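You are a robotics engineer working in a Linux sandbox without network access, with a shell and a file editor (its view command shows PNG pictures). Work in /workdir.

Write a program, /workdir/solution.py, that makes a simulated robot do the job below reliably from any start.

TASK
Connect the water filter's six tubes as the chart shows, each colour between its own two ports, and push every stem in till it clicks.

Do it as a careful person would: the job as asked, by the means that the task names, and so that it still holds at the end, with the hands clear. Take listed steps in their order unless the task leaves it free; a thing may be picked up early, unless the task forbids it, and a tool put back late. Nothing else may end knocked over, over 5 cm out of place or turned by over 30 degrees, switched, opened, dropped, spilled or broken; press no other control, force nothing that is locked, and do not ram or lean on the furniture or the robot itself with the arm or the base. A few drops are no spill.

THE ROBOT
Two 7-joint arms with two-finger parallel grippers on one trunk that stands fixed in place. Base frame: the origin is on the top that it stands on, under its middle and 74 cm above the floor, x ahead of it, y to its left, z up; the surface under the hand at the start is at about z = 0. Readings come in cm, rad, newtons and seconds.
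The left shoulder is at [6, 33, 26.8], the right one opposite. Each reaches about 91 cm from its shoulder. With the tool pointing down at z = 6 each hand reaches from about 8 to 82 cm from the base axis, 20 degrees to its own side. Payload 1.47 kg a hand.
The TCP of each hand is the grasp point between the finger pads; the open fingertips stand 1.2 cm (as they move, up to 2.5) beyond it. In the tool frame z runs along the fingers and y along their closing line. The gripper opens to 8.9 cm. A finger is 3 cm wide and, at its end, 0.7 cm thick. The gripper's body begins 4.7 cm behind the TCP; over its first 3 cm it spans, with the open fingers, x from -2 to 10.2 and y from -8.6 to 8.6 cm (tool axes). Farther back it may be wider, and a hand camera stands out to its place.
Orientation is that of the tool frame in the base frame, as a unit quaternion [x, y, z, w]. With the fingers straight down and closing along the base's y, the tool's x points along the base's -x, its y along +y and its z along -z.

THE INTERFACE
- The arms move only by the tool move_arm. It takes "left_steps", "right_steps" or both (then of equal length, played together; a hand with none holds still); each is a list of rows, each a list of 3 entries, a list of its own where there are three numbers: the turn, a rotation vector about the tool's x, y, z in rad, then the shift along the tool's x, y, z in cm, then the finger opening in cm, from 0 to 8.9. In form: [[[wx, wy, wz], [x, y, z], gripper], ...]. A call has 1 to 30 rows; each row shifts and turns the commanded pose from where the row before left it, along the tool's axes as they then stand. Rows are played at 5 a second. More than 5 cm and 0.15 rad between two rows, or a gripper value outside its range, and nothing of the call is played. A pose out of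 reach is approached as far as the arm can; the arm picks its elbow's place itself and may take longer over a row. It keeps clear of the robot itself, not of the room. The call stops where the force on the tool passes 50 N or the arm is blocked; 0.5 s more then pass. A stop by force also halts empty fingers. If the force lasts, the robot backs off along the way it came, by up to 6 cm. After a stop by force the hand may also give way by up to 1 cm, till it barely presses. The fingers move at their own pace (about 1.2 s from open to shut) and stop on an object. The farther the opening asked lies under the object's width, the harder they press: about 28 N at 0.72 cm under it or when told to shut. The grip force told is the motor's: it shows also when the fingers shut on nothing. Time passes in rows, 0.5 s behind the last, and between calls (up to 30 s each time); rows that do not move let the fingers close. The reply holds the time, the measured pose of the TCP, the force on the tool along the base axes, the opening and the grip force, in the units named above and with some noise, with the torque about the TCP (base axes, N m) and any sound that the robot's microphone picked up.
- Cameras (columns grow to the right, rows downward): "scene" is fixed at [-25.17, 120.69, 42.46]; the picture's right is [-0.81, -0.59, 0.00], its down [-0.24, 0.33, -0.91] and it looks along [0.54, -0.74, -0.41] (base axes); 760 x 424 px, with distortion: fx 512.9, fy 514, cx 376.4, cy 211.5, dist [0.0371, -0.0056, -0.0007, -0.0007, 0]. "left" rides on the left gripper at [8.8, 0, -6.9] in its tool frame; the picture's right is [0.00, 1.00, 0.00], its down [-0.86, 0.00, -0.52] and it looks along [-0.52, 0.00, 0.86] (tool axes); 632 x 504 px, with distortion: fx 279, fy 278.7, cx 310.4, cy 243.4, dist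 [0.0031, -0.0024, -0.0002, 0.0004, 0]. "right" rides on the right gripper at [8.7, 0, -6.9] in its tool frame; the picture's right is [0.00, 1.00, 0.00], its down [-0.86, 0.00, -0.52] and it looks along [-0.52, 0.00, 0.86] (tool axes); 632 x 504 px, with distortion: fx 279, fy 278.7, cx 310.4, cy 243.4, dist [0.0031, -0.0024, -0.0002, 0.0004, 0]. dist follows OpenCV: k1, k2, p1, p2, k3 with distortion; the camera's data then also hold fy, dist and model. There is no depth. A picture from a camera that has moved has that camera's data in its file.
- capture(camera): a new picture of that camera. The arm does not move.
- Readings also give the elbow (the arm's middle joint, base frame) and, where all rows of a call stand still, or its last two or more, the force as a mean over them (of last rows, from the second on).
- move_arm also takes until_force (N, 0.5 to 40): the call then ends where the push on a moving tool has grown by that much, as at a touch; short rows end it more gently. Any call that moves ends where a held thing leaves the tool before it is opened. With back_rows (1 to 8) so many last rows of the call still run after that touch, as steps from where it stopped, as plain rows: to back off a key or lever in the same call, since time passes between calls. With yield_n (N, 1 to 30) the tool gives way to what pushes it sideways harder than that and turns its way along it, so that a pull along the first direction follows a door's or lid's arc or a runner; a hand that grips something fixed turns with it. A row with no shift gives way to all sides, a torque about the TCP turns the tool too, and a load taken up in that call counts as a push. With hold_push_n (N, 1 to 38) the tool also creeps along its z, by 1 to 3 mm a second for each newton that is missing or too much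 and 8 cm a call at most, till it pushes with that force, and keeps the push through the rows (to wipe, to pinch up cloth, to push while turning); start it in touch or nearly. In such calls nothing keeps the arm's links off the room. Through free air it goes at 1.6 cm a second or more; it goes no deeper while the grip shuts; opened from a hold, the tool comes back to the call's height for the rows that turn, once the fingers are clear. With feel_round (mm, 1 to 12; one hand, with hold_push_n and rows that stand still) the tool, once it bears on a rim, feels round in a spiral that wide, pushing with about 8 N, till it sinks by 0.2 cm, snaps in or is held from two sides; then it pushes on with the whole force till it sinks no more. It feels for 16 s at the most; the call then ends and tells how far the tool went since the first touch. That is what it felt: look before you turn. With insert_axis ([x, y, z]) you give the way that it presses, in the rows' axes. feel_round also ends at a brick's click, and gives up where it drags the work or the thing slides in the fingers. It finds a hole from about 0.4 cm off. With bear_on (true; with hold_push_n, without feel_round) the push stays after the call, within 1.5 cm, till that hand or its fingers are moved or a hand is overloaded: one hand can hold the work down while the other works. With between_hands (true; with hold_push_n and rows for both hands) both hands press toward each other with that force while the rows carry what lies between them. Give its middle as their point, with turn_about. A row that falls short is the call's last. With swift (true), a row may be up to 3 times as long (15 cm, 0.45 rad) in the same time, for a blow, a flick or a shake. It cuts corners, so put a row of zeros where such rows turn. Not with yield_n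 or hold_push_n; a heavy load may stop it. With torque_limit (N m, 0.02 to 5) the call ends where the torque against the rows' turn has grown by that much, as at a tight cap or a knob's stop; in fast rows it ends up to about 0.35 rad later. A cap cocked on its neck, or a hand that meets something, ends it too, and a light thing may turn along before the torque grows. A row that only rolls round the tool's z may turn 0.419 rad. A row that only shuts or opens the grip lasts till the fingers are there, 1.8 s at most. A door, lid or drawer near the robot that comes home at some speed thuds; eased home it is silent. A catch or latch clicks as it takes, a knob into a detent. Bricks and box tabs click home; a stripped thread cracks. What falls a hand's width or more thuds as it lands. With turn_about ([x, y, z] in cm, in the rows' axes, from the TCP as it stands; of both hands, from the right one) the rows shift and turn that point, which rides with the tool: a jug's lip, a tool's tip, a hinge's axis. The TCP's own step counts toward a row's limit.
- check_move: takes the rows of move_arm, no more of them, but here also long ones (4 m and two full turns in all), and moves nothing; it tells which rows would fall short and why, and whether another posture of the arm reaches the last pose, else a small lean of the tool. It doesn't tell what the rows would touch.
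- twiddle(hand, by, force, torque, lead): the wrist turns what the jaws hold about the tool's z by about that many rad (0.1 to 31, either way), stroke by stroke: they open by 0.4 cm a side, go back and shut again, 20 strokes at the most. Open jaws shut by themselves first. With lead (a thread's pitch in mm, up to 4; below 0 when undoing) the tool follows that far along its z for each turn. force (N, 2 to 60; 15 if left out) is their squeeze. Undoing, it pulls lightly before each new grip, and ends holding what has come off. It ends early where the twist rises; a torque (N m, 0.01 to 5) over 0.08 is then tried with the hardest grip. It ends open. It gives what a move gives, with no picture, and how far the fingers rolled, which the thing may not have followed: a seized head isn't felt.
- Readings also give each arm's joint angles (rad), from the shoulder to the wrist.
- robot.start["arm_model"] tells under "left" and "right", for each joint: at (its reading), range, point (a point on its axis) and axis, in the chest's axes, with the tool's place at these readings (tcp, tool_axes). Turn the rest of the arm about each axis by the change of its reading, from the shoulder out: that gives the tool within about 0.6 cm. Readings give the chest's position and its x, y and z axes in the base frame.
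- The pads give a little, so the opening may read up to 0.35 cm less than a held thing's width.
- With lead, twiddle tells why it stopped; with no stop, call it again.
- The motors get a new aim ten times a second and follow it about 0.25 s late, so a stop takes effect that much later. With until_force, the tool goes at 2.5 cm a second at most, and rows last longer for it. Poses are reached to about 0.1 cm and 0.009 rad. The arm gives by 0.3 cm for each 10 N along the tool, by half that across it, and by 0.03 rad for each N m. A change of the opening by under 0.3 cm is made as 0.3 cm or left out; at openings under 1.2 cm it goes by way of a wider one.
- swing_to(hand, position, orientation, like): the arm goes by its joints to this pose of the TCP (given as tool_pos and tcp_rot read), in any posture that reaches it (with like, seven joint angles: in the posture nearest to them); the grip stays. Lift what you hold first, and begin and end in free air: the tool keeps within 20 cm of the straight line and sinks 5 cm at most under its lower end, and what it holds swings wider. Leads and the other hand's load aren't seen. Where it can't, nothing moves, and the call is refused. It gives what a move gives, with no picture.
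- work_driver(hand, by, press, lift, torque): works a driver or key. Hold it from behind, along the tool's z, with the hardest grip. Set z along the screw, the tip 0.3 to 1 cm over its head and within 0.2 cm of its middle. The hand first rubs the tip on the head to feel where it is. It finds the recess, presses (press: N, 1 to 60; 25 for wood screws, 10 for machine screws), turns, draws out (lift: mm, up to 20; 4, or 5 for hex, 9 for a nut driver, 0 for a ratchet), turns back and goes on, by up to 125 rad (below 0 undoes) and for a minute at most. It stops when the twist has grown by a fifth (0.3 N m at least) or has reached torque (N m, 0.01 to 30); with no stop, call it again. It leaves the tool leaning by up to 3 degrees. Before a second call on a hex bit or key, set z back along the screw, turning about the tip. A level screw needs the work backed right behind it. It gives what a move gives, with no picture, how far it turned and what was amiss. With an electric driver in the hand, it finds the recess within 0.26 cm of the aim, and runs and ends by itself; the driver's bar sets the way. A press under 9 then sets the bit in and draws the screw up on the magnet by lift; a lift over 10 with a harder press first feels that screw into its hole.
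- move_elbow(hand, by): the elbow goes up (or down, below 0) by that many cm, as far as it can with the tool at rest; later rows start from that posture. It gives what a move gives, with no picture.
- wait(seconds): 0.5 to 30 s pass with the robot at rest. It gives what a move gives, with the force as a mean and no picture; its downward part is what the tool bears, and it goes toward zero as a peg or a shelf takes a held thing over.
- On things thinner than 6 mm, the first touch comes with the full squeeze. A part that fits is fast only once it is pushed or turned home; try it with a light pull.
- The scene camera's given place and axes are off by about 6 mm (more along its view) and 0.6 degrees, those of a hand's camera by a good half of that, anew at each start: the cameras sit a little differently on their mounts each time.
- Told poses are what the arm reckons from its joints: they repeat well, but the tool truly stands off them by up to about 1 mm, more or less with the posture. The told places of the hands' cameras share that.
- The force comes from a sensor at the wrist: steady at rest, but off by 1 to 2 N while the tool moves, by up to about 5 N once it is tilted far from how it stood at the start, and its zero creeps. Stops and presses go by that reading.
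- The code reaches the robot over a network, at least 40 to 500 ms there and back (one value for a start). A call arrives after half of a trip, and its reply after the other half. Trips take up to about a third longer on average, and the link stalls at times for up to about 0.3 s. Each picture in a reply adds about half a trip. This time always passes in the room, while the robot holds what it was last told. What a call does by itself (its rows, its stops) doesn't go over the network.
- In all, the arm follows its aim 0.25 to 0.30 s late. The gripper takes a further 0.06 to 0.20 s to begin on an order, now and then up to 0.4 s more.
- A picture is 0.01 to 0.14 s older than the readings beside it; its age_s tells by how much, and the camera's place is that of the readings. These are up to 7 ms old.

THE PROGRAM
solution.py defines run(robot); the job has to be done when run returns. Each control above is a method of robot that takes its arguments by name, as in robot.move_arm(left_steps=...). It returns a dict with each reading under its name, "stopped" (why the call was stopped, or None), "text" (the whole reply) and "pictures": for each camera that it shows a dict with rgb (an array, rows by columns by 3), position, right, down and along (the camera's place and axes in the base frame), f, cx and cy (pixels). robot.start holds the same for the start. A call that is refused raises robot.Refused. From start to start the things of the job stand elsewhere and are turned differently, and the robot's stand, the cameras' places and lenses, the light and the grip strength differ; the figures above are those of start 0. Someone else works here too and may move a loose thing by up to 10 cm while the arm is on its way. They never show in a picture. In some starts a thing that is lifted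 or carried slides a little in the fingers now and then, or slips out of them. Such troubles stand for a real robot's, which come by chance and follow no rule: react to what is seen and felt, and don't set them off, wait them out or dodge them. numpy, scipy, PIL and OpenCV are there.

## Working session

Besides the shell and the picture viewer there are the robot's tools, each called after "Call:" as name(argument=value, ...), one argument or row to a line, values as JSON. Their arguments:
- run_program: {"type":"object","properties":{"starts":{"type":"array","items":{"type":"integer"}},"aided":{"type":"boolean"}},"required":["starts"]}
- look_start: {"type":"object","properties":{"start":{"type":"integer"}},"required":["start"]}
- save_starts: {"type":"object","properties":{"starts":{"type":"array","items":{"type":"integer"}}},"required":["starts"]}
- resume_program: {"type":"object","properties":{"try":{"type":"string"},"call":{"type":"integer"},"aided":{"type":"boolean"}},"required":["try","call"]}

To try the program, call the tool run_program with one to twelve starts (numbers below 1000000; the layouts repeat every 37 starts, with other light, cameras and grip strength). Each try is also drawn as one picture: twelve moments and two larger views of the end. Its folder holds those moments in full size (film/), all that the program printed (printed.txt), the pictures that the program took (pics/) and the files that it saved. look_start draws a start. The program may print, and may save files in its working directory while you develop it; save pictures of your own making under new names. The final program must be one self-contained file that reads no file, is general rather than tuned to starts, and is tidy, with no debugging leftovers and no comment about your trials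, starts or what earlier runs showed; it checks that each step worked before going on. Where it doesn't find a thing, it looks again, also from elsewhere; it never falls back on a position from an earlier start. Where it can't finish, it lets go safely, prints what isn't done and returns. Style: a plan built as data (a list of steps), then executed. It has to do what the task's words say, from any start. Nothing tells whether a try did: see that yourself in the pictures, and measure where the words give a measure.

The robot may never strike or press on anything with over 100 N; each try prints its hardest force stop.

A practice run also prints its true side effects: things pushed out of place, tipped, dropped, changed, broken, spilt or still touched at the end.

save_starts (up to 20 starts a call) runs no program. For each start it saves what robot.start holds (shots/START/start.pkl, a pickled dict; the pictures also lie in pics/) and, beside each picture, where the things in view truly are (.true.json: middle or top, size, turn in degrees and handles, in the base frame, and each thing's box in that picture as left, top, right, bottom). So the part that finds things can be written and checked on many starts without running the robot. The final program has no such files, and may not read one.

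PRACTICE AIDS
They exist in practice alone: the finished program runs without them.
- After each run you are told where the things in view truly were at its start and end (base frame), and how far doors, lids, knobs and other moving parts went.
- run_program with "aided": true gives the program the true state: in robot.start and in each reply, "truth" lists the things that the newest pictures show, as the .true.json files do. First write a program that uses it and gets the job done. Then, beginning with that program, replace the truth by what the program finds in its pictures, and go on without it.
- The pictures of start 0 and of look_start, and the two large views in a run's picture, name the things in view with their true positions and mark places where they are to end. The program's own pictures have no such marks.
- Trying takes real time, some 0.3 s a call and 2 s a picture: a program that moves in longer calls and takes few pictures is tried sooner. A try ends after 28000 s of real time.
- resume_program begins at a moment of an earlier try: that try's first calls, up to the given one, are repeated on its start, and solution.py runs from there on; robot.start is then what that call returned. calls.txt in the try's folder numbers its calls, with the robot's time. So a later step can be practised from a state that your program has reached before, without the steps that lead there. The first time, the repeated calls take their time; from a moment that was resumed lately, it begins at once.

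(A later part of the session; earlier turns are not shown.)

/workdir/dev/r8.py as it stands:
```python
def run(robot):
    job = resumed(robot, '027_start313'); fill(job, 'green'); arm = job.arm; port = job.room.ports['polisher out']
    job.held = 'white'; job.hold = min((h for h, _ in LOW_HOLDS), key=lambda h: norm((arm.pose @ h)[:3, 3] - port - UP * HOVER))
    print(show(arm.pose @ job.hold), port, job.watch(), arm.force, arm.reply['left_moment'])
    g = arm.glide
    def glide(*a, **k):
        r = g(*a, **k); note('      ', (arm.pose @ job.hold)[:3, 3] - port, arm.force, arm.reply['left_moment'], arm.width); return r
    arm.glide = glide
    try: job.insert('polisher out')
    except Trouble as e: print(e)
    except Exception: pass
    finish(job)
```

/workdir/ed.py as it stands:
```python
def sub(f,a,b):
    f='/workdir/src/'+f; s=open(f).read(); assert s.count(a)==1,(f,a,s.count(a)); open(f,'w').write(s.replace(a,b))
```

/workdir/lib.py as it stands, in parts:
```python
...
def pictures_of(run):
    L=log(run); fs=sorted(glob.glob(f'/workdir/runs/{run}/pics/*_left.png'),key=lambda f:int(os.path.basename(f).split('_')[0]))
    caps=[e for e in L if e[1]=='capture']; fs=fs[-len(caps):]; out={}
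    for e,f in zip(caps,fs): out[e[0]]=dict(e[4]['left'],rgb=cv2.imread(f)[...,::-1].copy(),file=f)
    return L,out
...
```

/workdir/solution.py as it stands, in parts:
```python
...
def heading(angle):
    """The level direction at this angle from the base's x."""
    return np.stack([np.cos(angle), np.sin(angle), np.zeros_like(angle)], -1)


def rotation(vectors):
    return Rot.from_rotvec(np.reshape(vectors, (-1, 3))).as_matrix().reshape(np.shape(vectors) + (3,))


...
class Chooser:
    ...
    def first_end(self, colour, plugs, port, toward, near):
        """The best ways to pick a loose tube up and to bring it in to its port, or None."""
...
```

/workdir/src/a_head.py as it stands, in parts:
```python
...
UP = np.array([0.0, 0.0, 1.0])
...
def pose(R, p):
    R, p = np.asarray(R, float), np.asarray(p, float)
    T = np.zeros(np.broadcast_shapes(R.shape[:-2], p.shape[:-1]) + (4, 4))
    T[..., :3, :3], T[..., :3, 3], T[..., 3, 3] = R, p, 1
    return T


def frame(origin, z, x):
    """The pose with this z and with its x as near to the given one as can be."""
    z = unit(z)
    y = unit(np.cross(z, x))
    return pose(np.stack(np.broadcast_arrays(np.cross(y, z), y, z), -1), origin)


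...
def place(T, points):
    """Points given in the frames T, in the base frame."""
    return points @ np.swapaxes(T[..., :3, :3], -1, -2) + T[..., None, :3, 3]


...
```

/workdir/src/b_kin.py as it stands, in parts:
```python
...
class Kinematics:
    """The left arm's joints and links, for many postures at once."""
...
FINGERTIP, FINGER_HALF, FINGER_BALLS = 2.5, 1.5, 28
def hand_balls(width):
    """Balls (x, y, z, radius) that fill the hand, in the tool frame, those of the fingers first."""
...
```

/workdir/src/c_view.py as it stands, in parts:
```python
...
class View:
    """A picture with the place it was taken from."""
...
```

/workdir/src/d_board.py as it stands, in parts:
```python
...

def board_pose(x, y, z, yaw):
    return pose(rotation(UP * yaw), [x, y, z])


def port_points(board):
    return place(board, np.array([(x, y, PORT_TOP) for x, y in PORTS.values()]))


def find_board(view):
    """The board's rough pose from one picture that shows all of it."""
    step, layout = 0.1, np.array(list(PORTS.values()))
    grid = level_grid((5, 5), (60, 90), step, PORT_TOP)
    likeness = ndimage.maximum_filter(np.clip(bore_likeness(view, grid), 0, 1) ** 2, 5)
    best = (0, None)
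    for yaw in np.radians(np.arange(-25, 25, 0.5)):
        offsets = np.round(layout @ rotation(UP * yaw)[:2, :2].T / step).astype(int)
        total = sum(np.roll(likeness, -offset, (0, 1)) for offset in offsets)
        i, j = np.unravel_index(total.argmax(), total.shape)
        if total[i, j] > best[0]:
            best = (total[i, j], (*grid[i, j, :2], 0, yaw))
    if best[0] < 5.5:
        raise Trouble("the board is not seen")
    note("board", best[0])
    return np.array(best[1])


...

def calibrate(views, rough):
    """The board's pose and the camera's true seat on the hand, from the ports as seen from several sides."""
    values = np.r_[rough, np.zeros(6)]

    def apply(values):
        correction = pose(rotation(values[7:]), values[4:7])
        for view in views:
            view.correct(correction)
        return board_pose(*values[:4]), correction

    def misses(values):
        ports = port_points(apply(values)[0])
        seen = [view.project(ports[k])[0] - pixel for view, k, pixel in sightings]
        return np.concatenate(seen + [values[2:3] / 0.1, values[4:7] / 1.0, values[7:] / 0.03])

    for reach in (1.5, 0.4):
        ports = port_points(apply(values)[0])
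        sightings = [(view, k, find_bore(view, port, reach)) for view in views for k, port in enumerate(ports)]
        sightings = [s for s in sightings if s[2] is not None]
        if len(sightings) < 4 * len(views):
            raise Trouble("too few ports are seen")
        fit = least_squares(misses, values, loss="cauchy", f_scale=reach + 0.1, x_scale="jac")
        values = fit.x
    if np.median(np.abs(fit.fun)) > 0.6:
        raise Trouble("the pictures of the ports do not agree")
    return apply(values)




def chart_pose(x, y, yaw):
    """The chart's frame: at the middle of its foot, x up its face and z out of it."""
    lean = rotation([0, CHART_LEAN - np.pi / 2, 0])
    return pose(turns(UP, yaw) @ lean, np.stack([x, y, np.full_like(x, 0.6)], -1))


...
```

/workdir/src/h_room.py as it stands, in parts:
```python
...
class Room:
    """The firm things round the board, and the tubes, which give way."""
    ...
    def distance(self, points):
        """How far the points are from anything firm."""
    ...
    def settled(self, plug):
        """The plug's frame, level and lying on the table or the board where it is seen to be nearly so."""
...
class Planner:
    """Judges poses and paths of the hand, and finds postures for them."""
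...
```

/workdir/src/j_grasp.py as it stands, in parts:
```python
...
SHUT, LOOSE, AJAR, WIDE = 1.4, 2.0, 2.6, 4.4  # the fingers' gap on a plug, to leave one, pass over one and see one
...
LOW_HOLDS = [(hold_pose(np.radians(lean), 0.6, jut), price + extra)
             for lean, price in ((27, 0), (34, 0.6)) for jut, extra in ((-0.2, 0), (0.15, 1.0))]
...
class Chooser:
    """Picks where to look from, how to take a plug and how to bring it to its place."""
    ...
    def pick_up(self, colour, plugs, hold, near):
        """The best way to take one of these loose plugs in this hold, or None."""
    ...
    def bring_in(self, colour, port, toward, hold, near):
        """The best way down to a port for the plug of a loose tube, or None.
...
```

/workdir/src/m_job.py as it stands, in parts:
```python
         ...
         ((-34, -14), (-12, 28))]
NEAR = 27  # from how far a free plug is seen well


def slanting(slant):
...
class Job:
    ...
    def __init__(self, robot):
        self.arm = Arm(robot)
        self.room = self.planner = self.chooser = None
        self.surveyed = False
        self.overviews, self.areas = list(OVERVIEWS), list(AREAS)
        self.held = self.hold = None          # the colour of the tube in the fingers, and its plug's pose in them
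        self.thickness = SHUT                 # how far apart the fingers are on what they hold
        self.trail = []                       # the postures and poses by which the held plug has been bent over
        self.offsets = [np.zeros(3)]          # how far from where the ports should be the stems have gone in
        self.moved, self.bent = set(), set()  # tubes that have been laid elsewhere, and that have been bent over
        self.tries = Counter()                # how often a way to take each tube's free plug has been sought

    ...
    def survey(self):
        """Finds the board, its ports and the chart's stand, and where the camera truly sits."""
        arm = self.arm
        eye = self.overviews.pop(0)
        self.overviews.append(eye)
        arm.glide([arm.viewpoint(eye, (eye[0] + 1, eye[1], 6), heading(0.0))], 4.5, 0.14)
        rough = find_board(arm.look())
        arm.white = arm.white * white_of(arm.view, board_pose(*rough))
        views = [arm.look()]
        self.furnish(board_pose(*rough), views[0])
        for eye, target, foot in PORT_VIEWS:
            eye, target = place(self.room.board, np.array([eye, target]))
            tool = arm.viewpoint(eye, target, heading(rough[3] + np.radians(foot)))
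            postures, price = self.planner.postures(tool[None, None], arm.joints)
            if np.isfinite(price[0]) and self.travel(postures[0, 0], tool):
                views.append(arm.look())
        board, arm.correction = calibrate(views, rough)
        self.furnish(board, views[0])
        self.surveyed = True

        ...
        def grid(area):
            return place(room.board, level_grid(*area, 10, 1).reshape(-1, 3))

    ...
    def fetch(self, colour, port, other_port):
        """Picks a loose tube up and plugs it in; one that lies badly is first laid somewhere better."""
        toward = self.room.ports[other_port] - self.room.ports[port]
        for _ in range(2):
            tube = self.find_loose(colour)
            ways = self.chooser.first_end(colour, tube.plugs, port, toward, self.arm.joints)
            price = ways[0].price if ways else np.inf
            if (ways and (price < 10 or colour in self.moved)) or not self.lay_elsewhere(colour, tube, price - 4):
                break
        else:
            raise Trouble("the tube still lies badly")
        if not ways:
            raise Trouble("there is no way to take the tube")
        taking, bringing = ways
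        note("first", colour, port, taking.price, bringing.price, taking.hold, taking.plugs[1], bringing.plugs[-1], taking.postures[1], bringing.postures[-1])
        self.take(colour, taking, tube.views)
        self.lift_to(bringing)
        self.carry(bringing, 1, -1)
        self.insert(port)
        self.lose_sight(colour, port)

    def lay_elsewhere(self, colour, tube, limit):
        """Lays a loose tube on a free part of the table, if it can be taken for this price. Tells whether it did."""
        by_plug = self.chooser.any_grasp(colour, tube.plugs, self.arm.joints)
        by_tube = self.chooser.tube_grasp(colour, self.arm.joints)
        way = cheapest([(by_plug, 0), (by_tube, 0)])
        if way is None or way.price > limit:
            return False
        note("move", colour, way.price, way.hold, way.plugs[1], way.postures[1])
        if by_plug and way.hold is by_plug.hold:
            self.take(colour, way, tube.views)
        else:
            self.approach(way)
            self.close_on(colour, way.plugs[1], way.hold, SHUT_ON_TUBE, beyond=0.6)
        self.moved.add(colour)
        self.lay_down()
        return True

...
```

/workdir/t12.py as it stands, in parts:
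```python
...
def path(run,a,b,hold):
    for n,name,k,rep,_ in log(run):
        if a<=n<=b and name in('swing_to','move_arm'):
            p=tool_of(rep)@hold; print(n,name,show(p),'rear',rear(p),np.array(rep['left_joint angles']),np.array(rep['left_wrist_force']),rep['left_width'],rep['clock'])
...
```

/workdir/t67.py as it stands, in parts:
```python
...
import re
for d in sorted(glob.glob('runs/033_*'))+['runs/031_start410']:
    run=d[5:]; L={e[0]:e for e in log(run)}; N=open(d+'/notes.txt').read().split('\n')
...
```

```bash
cd /workdir; export OMP_NUM_THREADS=1 OPENBLAS_NUM_THREADS=1; cat > t71.py <<'E'
from lib import *
import json, lib
lib.note=lambda *a:None
def load(f):
    d=dict(json.load(open(f[:-4]+'.json'))); d['rgb']=cv2.imread(f)[...,::-1].copy(); return d
src=open('src/d_board.py').read(); src=src[src.index('def calibrate'):src.index('def chart_pose')].replace('return apply(values)','return (*apply(values), np.median(np.abs(fit.fun)))')
variants={'now':'values[2:3] / 0.1','g.10':'np.full(400, values[2] / 0.1 / 20)','g.05':'np.full(400, values[2] / 0.05 / 20)','zero':'np.full(400, values[2] / 0.005 / 20)'}
F={}
for k,v in variants.items():
    g=dict(vars(lib)); exec(src.replace('values[2:3] / 0.1',v).replace('np.abs(fit.fun)','np.abs(fit.fun[:2*len(sightings)])'),g); F[k]=g['calibrate']
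for run in ['038_start342','027_start313','033_start455','034_start333','038_start341','031_start410','034_start324','038_start344','038_start346','034_start330']:
    run='runs/'+run; fs=sorted(glob.glob(f'{run}/pics/*_left.png'),key=lambda f:int(os.path.basename(f).split('_')[0]))
    fs=[f for f in fs if not os.path.basename(f).startswith('000')]
    mount=pose(frame([0,0,0],[-0.52,0,0.86],[0,1,0])[:3,:3],[8.8,0,-6.9]); print(run[-3:])
    for k,f in F.items():
        V=[View(load(x),0,mount,np.eye(4),1) for x in fs[:8]]
        b,c,res=f(V[1:8],find_board(V[0])); x0=31.2 if b[0,3]<33.7 else 36.2
        print('   %-5s'%k,np.round(b[:3,3]-[x0,48,0],3),'cam',c[:3,3],np.degrees(Rot.from_matrix(c[:3,:3]).as_rotvec()),'res %.3f'%res,flush=True)
E
timeout 560 python3 t71.py
```

```text
342
   now   [-0.15 -0.07  0.18] cam [-0.09  0.   -0.66] [-0.19  0.01 -0.32] res 0.118
   g.10  [-0.16 -0.06  0.05] cam [-0.08 -0.08 -0.54] [-0.23  0.02 -0.34] res 0.123
   g.05  [-0.16 -0.06  0.01] cam [-0.08 -0.1  -0.51] [-0.24  0.02 -0.35] res 0.132
   zero  [-0.16 -0.06  0.  ] cam [-0.08 -0.11 -0.5 ] [-0.24  0.02 -0.35] res 0.134
313
   now   [-0.01  0.08  0.14] cam [-0.19  0.3  -0.44] [-0.28  0.32  0.02] res 0.099
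   g.10  [-0.02  0.09  0.04] cam [-0.19  0.25 -0.36] [-0.29  0.33  0.01] res 0.112
   g.05  [-0.02  0.09  0.01] cam [-0.19  0.23 -0.33] [-0.3   0.33  0.01] res 0.115
   zero  [-0.02  0.09  0.  ] cam [-0.19  0.22 -0.32] [-0.3   0.33  0.  ] res 0.114
455
   now   [-0.01 -0.07  0.18] cam [ 0.11 -0.19 -0.1 ] [-0.33 -0.4   0.08] res 0.089
   g.10  [-0.02 -0.06  0.05] cam [ 0.11 -0.27  0.01] [-0.36 -0.39  0.07] res 0.104
   g.05  [-0.02 -0.06  0.01] cam [ 0.11 -0.29  0.04] [-0.37 -0.38  0.06] res 0.103
   zero  [-0.03 -0.06  0.  ] cam [ 0.11 -0.3   0.06] [-0.38 -0.38  0.06] res 0.111
333
   now   [-0.05  0.11  0.07] cam [-0.34  0.17 -0.13] [0.28 0.18 0.07] res 0.106
   g.10  [-0.05  0.11  0.03] cam [-0.34  0.15 -0.1 ] [0.27 0.18 0.07] res 0.114
   g.05  [-0.05  0.11  0.01] cam [-0.34  0.14 -0.08] [0.26 0.18 0.06] res 0.118
   zero  [-0.05  0.11  0.  ] cam [-0.34  0.13 -0.07] [0.26 0.18 0.06] res 0.119
341
   now   [ 0.01  0.1  -0.05] cam [-0.06 -0.43  0.92] [-0.12  0.11  0.19] res 0.096
   g.10  [ 0.01  0.1  -0.03] cam [-0.06 -0.42  0.9 ] [-0.11  0.11  0.19] res 0.102
   g.05  [ 0.01  0.1  -0.01] cam [-0.06 -0.41  0.88] [-0.11  0.1   0.19] res 0.110
   zero  [ 0.01  0.1  -0.  ] cam [-0.06 -0.4   0.87] [-0.11  0.1   0.19] res 0.113
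410
   now   [-0.07 -0.06 -0.06] cam [-0.1   0.18 -0.26] [-0.11  0.02 -0.12] res 0.149
   g.10  [-0.06 -0.06 -0.03] cam [-0.1   0.19 -0.29] [-0.1   0.02 -0.12] res 0.153
   g.05  [-0.06 -0.06 -0.01] cam [-0.1   0.21 -0.31] [-0.1   0.02 -0.11] res 0.159
   zero  [-0.06 -0.06 -0.  ] cam [-0.1   0.21 -0.32] [-0.1   0.02 -0.11] res 0.159
324
   now   [-0.05  0.09 -0.04] cam [-0.23  0.12  0.22] [-0.11 -0.1   0.16] res 0.113
   g.10  [-0.05  0.09 -0.03] cam [-0.23  0.13  0.21] [-0.1  -0.1   0.17] res 0.113
   g.05  [-0.05  0.09 -0.01] cam [-0.23  0.14  0.19] [-0.1  -0.1   0.17] res 0.117
   zero  [-0.05  0.08 -0.  ] cam [-0.23  0.15  0.19] [-0.1  -0.1   0.17] res 0.118
344
   now   [ 0.04 -0.07 -0.  ] cam [-0.14 -0.07  0.03] [ 0.12  0.26 -0.19] res 0.081
   g.10  [ 0.04 -0.07 -0.  ] cam [-0.14 -0.07  0.03] [ 0.12  0.26 -0.19] res 0.081
   g.05  [ 0.04 -0.07 -0.  ] cam [-0.14 -0.07  0.03] [ 0.12  0.26 -0.19] res 0.080
   zero  [ 0.04 -0.07 -0.  ] cam [-0.14 -0.07  0.03] [ 0.12  0.26 -0.19] res 0.080
346
   now   [-0.1   0.07  0.03] cam [-0.09  0.02 -0.16] [-0.55  0.19 -0.02] res 0.085
   g.10  [-0.1   0.08  0.03] cam [-0.09  0.01 -0.16] [-0.55  0.19 -0.02] res 0.089
   g.05  [-0.1   0.08  0.01] cam [-0.09  0.   -0.14] [-0.55  0.2  -0.02] res 0.092
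   zero  [-0.1   0.08  0.  ] cam [-0.09 -0.   -0.14] [-0.55  0.2  -0.03] res 0.093
330
   now   [ 0.04 -0.1  -0.03] cam [-0.2   0.25 -0.25] [-0.25  0.12  0.04] res 0.084
   g.10  [ 0.04 -0.1  -0.02] cam [-0.2   0.25 -0.25] [-0.24  0.12  0.04] res 0.085
   g.05  [ 0.04 -0.1  -0.01] cam [-0.2   0.26 -0.26] [-0.24  0.12  0.04] res 0.090
   zero  [ 0.04 -0.1  -0.  ] cam [-0.2   0.26 -0.27] [-0.24  0.11  0.05] res 0.094
```

```bash
cd /workdir; export OMP_NUM_THREADS=1 OPENBLAS_NUM_THREADS=1; grep -n "FINGER_BALLS\|FINGERTIP\|FINGER_HALF" src/b_kin.py; sed -n '/^def hand_balls/,/^def arm_balls/p' src/b_kin.py; cat > t72.py <<'E'
from lib import *
B=pickle.load(open('boards.pkl','rb')); board,chart=B[342]
st=pickle.load(open('shots/%d/start.pkl'%(342%37),'rb')); K=Kinematics(st); q=np.array([-0.8,0.3,-0.1,1.6,-0.5,1.5,2.3])
for bz in (-0.1,-0.03,0,0.03,0.06,0.18):
    b=board.copy(); b[2,3]=bz; room=Room(b,chart); ch=Chooser(Planner(K,room)); out=[]
    p=room.settled(frame([28.5,90.5,0.88],[-1,0.08,0.06],UP))
    for hold,_ in LOW_HOLDS:
        t=ch.pick_up('green',[p],hold,q); w=ch.bring_in('green','membrane in',room.ports['carbon out']-room.ports['membrane in'],hold,q)
        tool=frame(p[:3,3],p[:3,2],UP)@np.linalg.inv(hold); balls=hand_balls(AJAR); g=room.distance(place(tool,balls[:,:3]))-balls[:,3]
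        out.append('take %s bring %s fingers %.3f body %.2f'%(t and round(t.price,1),w and round(w.price,1),g[:FINGER_BALLS].min(),g[FINGER_BALLS:].min()))
    print('%+.2f'%bz,' | '.join(out),flush=True)
E
python3 t72.py
```

```text
68:FINGERTIP, FINGER_HALF, FINGER_BALLS = 2.5, 1.5, 28
74:    tip = FINGERTIP - 1.3 * (width / 8.9) ** 3
def hand_balls(width):
    """Balls (x, y, z, radius) that fill the hand, in the tool frame, those of the fingers first."""
    w = width / 2
    tip = FINGERTIP - 1.3 * (width / 8.9) ** 3
    balls = []
    for side in (-1, 1):
        balls += [(x, side * (w + 0.35), tip - 0.3, 0.36) for x in (-1.2, -0.4, 0.4, 1.2)]
        balls += [(x, side * (w + 0.35), tip - 0.85, 0.36) for x in (-1.15, 1.15)]
        balls += [(x, side * (w + 0.65), tip - z, 0.68) for x in (-0.85, 0.85) for z in (1.6, 2.6, 3.8, 5.2)]
    for side in (-1, 1):
        balls += [(0, side * (w + 2.4), tip - 5.9, 1.0), (0, side * (0.75 * w + 4.7), tip - 7.4, 1.1)]
        balls += [(x, side * y, -5.8, 1.2) for x in (-1.5, 1.5) for y in (1.4, 4.1)]
        balls += [(0, side * 2.6, -7.8, 3.0), (0, side * 1.9, -10.5, 3.5), (0, side * 1.2, -13.2, 4.0)]
        balls += [(-4.7, side * 0.8, z, 1.4) for z in (-9.4, -11.3)]
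    balls += [(9.4, 0, -8.5, 2.2), (7, 0, -10.4, 0.9), (5, 0, -11.8, 0.9)]
    balls += [(0, 0, -17.3, 4.4), (0, 0, -21, 4.7), (0, 0, -25, 5.2), (0, 0, -29.5, 5.6)]
    return np.array(balls)


def arm_balls(points, axes):
-0.10 take None bring 8.6 fingers 0.258 body 1.35 | take None bring 7.4 fingers 0.258 body 1.35 | take 1.9 bring 7.5 fingers 0.275 body 2.80 | take None bring 6.4 fingers 0.275 body 2.80
-0.03 take None bring 8.6 fingers 0.188 body 1.28 | take None bring 7.4 fingers 0.188 body 1.28 | take None bring 7.5 fingers 0.205 body 2.73 | take None bring 6.4 fingers 0.205 body 2.73
+0.00 take None bring 8.6 fingers 0.158 body 1.25 | take None bring 7.4 fingers 0.158 body 1.25 | take None bring 7.5 fingers 0.175 body 2.70 | take None bring 6.4 fingers 0.175 body 2.70
+0.03 take None bring 8.6 fingers 0.128 body 1.22 | take None bring 7.4 fingers 0.128 body 1.22 | take None bring 7.5 fingers 0.145 body 2.67 | take None bring 6.4 fingers 0.145 body 2.67
+0.06 take None bring 8.6 fingers 0.098 body 1.19 | take None bring 7.4 fingers 0.098 body 1.19 | take None bring 7.5 fingers 0.115 body 2.64 | take None bring 6.4 fingers 0.115 body 2.64
+0.18 take None bring 8.6 fingers -0.022 body 1.07 | take None bring 7.3 fingers -0.022 body 1.07 | take None bring 7.5 fingers -0.005 body 2.52 | take None bring 6.4 fingers -0.005 body 2.52
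```

```bash
cd /workdir; export OMP_NUM_THREADS=1 OPENBLAS_NUM_THREADS=1; python3 - <<'E'
from ed import sub
sub('d_board.py', '''def board_pose(x, y, z, yaw):
    return pose(rotation(UP * yaw), [x, y, z])''', '''def board_pose(x, y, yaw):
    """The board's frame; it lies on the top that the robot stands on."""
    return pose(rotation(UP * yaw), [x, y, 0])''')
sub('d_board.py', "(*grid[i, j, :2], 0, yaw))", "(*grid[i, j, :2], yaw))")
sub('d_board.py', "correction = pose(rotation(values[7:]), values[4:7])", "correction = pose(rotation(values[6:]), values[3:6])")
sub('d_board.py', "return board_pose(*values[:4]), correction", "return board_pose(*values[:3]), correction")
sub('d_board.py', "seen + [values[2:3] / 0.1, values[4:7] / 1.0, values[7:] / 0.03]", "seen + [values[3:6] / 1.0, values[6:] / 0.03]")
sub('m_job.py', "heading(rough[3] + np.radians(foot))", "heading(rough[2] + np.radians(foot))")
sub('m_job.py', "NEAR = 27  # from how far a free plug is seen well\n", "NEAR = 27  # from how far a free plug is seen well\nMOVES = 4  # how often a loose tube is laid elsewhere at most\n")
sub('m_job.py', "        self.moved, self.bent = set(), set()  # tubes that have been laid elsewhere, and that have been bent over\n",
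 "        self.bent = set()                     # the tubes that have been bent over\n        self.moves = Counter()                # how often each tube has been laid elsewhere\n")
sub('m_job.py', "(price < 10 or colour in self.moved)", "(price < 10 or self.moves[colour])")
sub('m_job.py', "        if way is None or way.price > limit:\n", "        if way is None or way.price > limit or self.moves[colour] >= MOVES:\n")
sub('m_job.py', "        self.moved.add(colour)\n", "        self.moves[colour] += 1\n")
E
grep -n "moved\|rough\[" src/*.py | grep -v note; python3 final.py; diff final_v2.py solution.py
cat > t73.py <<'E'
from lib import *
import json, lib
lib.note=lambda *a:None
def load(f):
    d=dict(json.load(open(f[:-4]+'.json'))); d['rgb']=cv2.imread(f)[...,::-1].copy(); return d
old=pickle.load(open('boards.pkl','rb')); q=np.array([-0.8,0.3,-0.1,1.6,-0.5,1.5,2.3]); D=[]
for run in sorted(glob.glob('runs/034_*')+glob.glob('runs/038_*')+glob.glob('runs/02[67]_*')):
    s=int(run.split('start')[1]); fs=sorted(glob.glob(f'{run}/pics/*_left.png'),key=lambda f:int(os.path.basename(f).split('_')[0]))
    fs=[f for f in fs if not os.path.basename(f).startswith('000')]
    if len(fs)<8: continue
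    mount=pose(frame([0,0,0],[-0.52,0,0.86],[0,1,0])[:3,:3],[8.8,0,-6.9])
    V=[View(load(f),0,mount,np.eye(4),1) for f in fs[:8]]
    board,corr=calibrate(V[1:8],find_board(V[0])); D.append(np.abs(port_points(board)-port_points(old[s][0]))[:,:2].max())
    if s in (313,342):
        K=Kinematics(pickle.load(open('shots/%d/start.pkl'%(s%37),'rb')))
        for name,b in (('old',old[s][0]),('new',board)):
            room=Room(b,old[s][1]); ch=Chooser(Planner(K,room)); p=room.settled(frame([22,80,0.88],[-1,0.05,0.06],UP))
            w=ch.first_end('green',[p],'membrane in',room.ports['carbon out']-room.ports['membrane in'],q)
            print(s,name,'NONE' if w is None else 'take %.1f bring %.1f'%(w[0].price,w[1].price),flush=True)
print(len(D),'surveys; largest level shift of any port %.3f cm'%max(D))
E
timeout 500 python3 t73.py
```

```text
src/j_grasp.py:60:    """The plugs' frames, moved toward the side on which the hand is."""
src/m_job.py:60:            tool = arm.viewpoint(eye, target, heading(rough[2] + np.radians(foot)))
unused top set()
undefined set()
lines 1885 long []
364,365c364,366
< def board_pose(x, y, z, yaw):
<     return pose(rotation(UP * yaw), [x, y, z])
---
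> def board_pose(x, y, yaw):
>     """The board's frame; it lies on the top that the robot stands on."""
>     return pose(rotation(UP * yaw), [x, y, 0])
383c384
<             best = (total[i, j], (*grid[i, j, :2], 0, yaw))
---
>             best = (total[i, j], (*grid[i, j, :2], yaw))
406c407
<         correction = pose(rotation(values[7:]), values[4:7])
---
>         correction = pose(rotation(values[6:]), values[3:6])
409c410
<         return board_pose(*values[:4]), correction
---
>         return board_pose(*values[:3]), correction
414c415
<         return np.concatenate(seen + [values[2:3] / 0.1, values[4:7] / 1.0, values[7:] / 0.03])
---
>         return np.concatenate(seen + [values[3:6] / 1.0, values[6:] / 0.03])
1443a1445
> MOVES = 4  # how often a loose tube is laid elsewhere at most
1463c1465,1466
<         self.moved, self.bent = set(), set()  # tubes that have been laid elsewhere, and that have been bent over
---
>         self.bent = set()                     # the tubes that have been bent over
>         self.moves = Counter()                # how often each tube has been laid elsewhere
1490c1493
<             tool = arm.viewpoint(eye, target, heading(rough[3] + np.radians(foot)))
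---
>             tool = arm.viewpoint(eye, target, heading(rough[2] + np.radians(foot)))
1669c1672
<             if (ways and (price < 10 or colour in self.moved)) or not self.lay_elsewhere(colour, tube, price - 4):
---
>             if (ways and (price < 10 or self.moves[colour])) or not self.lay_elsewhere(colour, tube, price - 4):
1687c1690
<         if way is None or way.price > limit:
---
>         if way is None or way.price > limit or self.moves[colour] >= MOVES:
1694c1697
<         self.moved.add(colour)
---
>         self.moves[colour] += 1
313 old take 3.3 bring 6.4
313 new take 1.7 bring 6.4
342 old NONE
342 new take 1.7 bring 6.4
48 surveys; largest level shift of any port 0.024 cm
```

```bash
cd /workdir; cp solution.py final_v3.py; md5sum solution.py
```

```text
f2f2e54cc67e643519d9a6f4de956143  solution.py
```

Call:
run_program(
  starts=[342,313,455],
  aided=false,
)

```text
start 342: the program ran to its end; ended at 1226 s after 718 calls; force stops 0; side effects: none; picture: runs/039_start342/film.png
truly, at the start (base frame, cm): red tube middle [33.6, 80.7, 0.4]; red stem plug middle [21.0, 78.9, 0.7], turned 100.0 degrees; red stem plug middle [46.2, 82.1, 0.7], turned 95.0 degrees; yellow tube middle [39.6, 7.9, 0.5]; yellow stem plug middle [28.9, 8.0, 0.7], turned 89.0 degrees; yellow stem plug middle [50.3, 7.8, 0.7], turned 89.0 degrees; green tube middle [41.4, 89.5, 0.5]; green stem plug middle [30.7, 90.3, 0.7], turned 85.0 degrees; green stem plug middle [52.1, 89.0, 0.7], turned 89.0 degrees; blue tube middle [38.3, 20.8, 0.4]; blue stem plug middle [23.6, 19.5, 0.7], turned 95.0 degrees; blue stem plug middle [52.9, 22.0, 0.7], turned 95.0 degrees; black tube middle [37.1, 77.7, 0.4]; black stem plug middle [22.4,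 77.5, 0.7], turned 91.0 degrees; black stem plug middle [51.8, 77.9, 0.7], turned 91.0 degrees; white tube middle [34.5, 12.5, 0.4]
truly, at the end (base frame, cm): red tube middle [28.4, 64.3, 12.9]; red stem plug middle [34.2, 68.5, 6.8], turned -34.0 degrees; red stem plug middle [22.6, 60.5, 6.8], turned -123.0 degrees; yellow tube middle [39.7, 56.6, 12.7]; yellow stem plug middle [39.8, 60.5, 6.8], turned -15.0 degrees; yellow stem plug middle [39.8, 53.0, 6.8], turned -2.0 degrees; green tube middle [22.6, 48.5, 12.5]; green stem plug middle [22.6, 53.0, 6.8], turned 165.0 degrees; green stem plug middle [22.6, 44.2, 6.8], turned -163.0 degrees; blue tube middle [31.2, 38.7, 13.2]; blue stem plug middle [39.8, 42.1, 6.8], turned -25.0 degrees; blue stem plug middle [22.6, 35.4, 6.8], turned -30.0 degrees; black tube middle [38.4, 36.9, 13.1]; black stem plug middle [37.2, 27.5, 6.8], turned 179.0 degrees; black stem plug middle [39.8, 46.3, 6.8], turned 160.0 degrees; white tube middle [33.5, 31.3, 12.7]
All twelve stems have clicked home.

start 313: the program ran to its end; ended at 1154 s after 668 calls; force stops 0; side effects: none; picture: runs/039_start313/film.png
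truly, at the start (base frame, cm): red tube middle [24.0, 84.5, 0.6]; red stem plug middle [11.5, 81.8, 0.7], turned 102.0 degrees; red stem plug middle [36.3, 87.2, 1.4], turned 101.0 degrees; yellow tube middle [35.8, 8.0, 0.5]; yellow stem plug middle [25.3, 9.7, 0.7], turned 81.0 degrees; yellow stem plug middle [46.4, 6.3, 0.7], turned 81.0 degrees; green tube middle [33.0, 87.4, 0.5]; green stem plug middle [22.5, 89.7, 0.7], turned 78.0 degrees; green stem plug middle [43.5, 85.3, 0.7], turned 78.0 degrees; blue tube middle [28.1, 17.7, 0.8]; blue stem plug middle [13.7, 20.3, 0.7], turned 82.0 degrees; blue stem plug middle [42.4, 14.1, 0.7], turned 73.0 degrees; black tube middle [31.4, 79.0, 0.4]; black stem plug middle [16.8, 77.6, 0.7], turned 96.0 degrees; black stem plug middle [46.1, 80.3, 0.7], turned 95.0 degrees; white tube middle [38.9, 18.2, 0.4]
truly, at the end (base frame, cm): red tube middle [28.4, 64.3, 12.9]; red stem plug middle [34.2, 68.5, 6.8], turned -23.0 degrees; red stem plug middle [22.6, 60.5, 6.8], turned -118.0 degrees; yellow tube middle [39.8, 56.6, 12.7]; yellow stem plug middle [39.8, 60.5, 6.8], turned -16.0 degrees; yellow stem plug middle [39.8, 53.0, 6.8], turned 1.0 degrees; green tube middle [22.7, 48.5, 12.5]; green stem plug middle [22.6, 53.0, 6.8], turned 149.0 degrees; green stem plug middle [22.6, 44.2, 6.8], turned -141.0 degrees; blue tube middle [31.2, 38.8, 13.3]; blue stem plug middle [39.8, 42.1, 6.8], turned -36.0 degrees; blue stem plug middle [22.6, 35.4, 6.8], turned -11.0 degrees; black tube middle [38.5, 36.9, 13.1]; black stem plug middle [37.2, 27.5, 6.8], turned 179.0 degrees; black stem plug middle [39.8, 46.3, 6.8], turned 166.0 degrees; white tube middle [33.5, 31.5, 12.7]
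All twelve stems have clicked home.

start 455: the program ran to its end; ended at 1402 s after 716 calls; force stops 0; side effects: none; picture: runs/039_start455/film.png
truly, at the start (base frame, cm): red tube middle [42.5, 75.3, 0.7]; red stem plug middle [30.3, 78.9, 1.4], turned 74.0 degrees; red stem plug middle [54.6, 71.6, 0.7], turned 73.0 degrees; yellow tube middle [20.6, 6.9, 0.5]; yellow stem plug middle [10.0, 5.6, 0.7], turned 97.0 degrees; yellow stem plug middle [31.3, 8.2, 0.7], turned 97.0 degrees; green tube middle [38.1, 87.1, 0.5]; green stem plug middle [27.5, 88.5, 0.7], turned 83.0 degrees; green stem plug middle [48.7, 85.8, 0.7], turned 83.0 degrees; blue tube middle [44.8, 20.6, 0.4]; blue stem plug middle [30.2, 19.3, 0.7], turned 95.0 degrees; blue stem plug middle [59.5, 21.9, 0.7], turned 95.0 degrees; black tube middle [33.8, 78.5, 0.4]; black stem plug middle [19.2, 76.7, 0.7], turned 97.0 degrees; black stem plug middle [48.4, 80.3, 0.7], turned 97.0 degrees; white tube middle [39.8, 15.3, 0.4]
truly, at the end (base frame, cm): red tube middle [28.4, 64.2, 12.9]; red stem plug middle [34.2, 68.5, 6.8], turned -24.0 degrees; red stem plug middle [22.6, 60.5, 6.8], turned -121.0 degrees; yellow tube middle [39.7, 56.7, 12.7]; yellow stem plug middle [39.8, 60.5, 6.8], turned -15.0 degrees; yellow stem plug middle [39.7, 53.0, 6.8], turned 1.0 degrees; green tube middle [22.6, 48.6, 12.5]; green stem plug middle [22.6, 53.0, 6.8], turned 166.0 degrees; green stem plug middle [22.6, 44.2, 6.8], turned -155.0 degrees; blue tube middle [31.1, 38.8, 13.3]; blue stem plug middle [39.8, 42.1, 6.8], turned -22.0 degrees; blue stem plug middle [22.6, 35.4, 6.8], turned -16.0 degrees; black tube middle [38.4, 36.9, 13.1]; black stem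 plug middle [37.2, 27.5, 6.8], turned 171.0 degrees; black stem plug middle [39.8, 46.3, 6.8], turned 165.0 degrees; white tube middle [33.5, 31.2, 12.7]
All twelve stems have clicked home.
```

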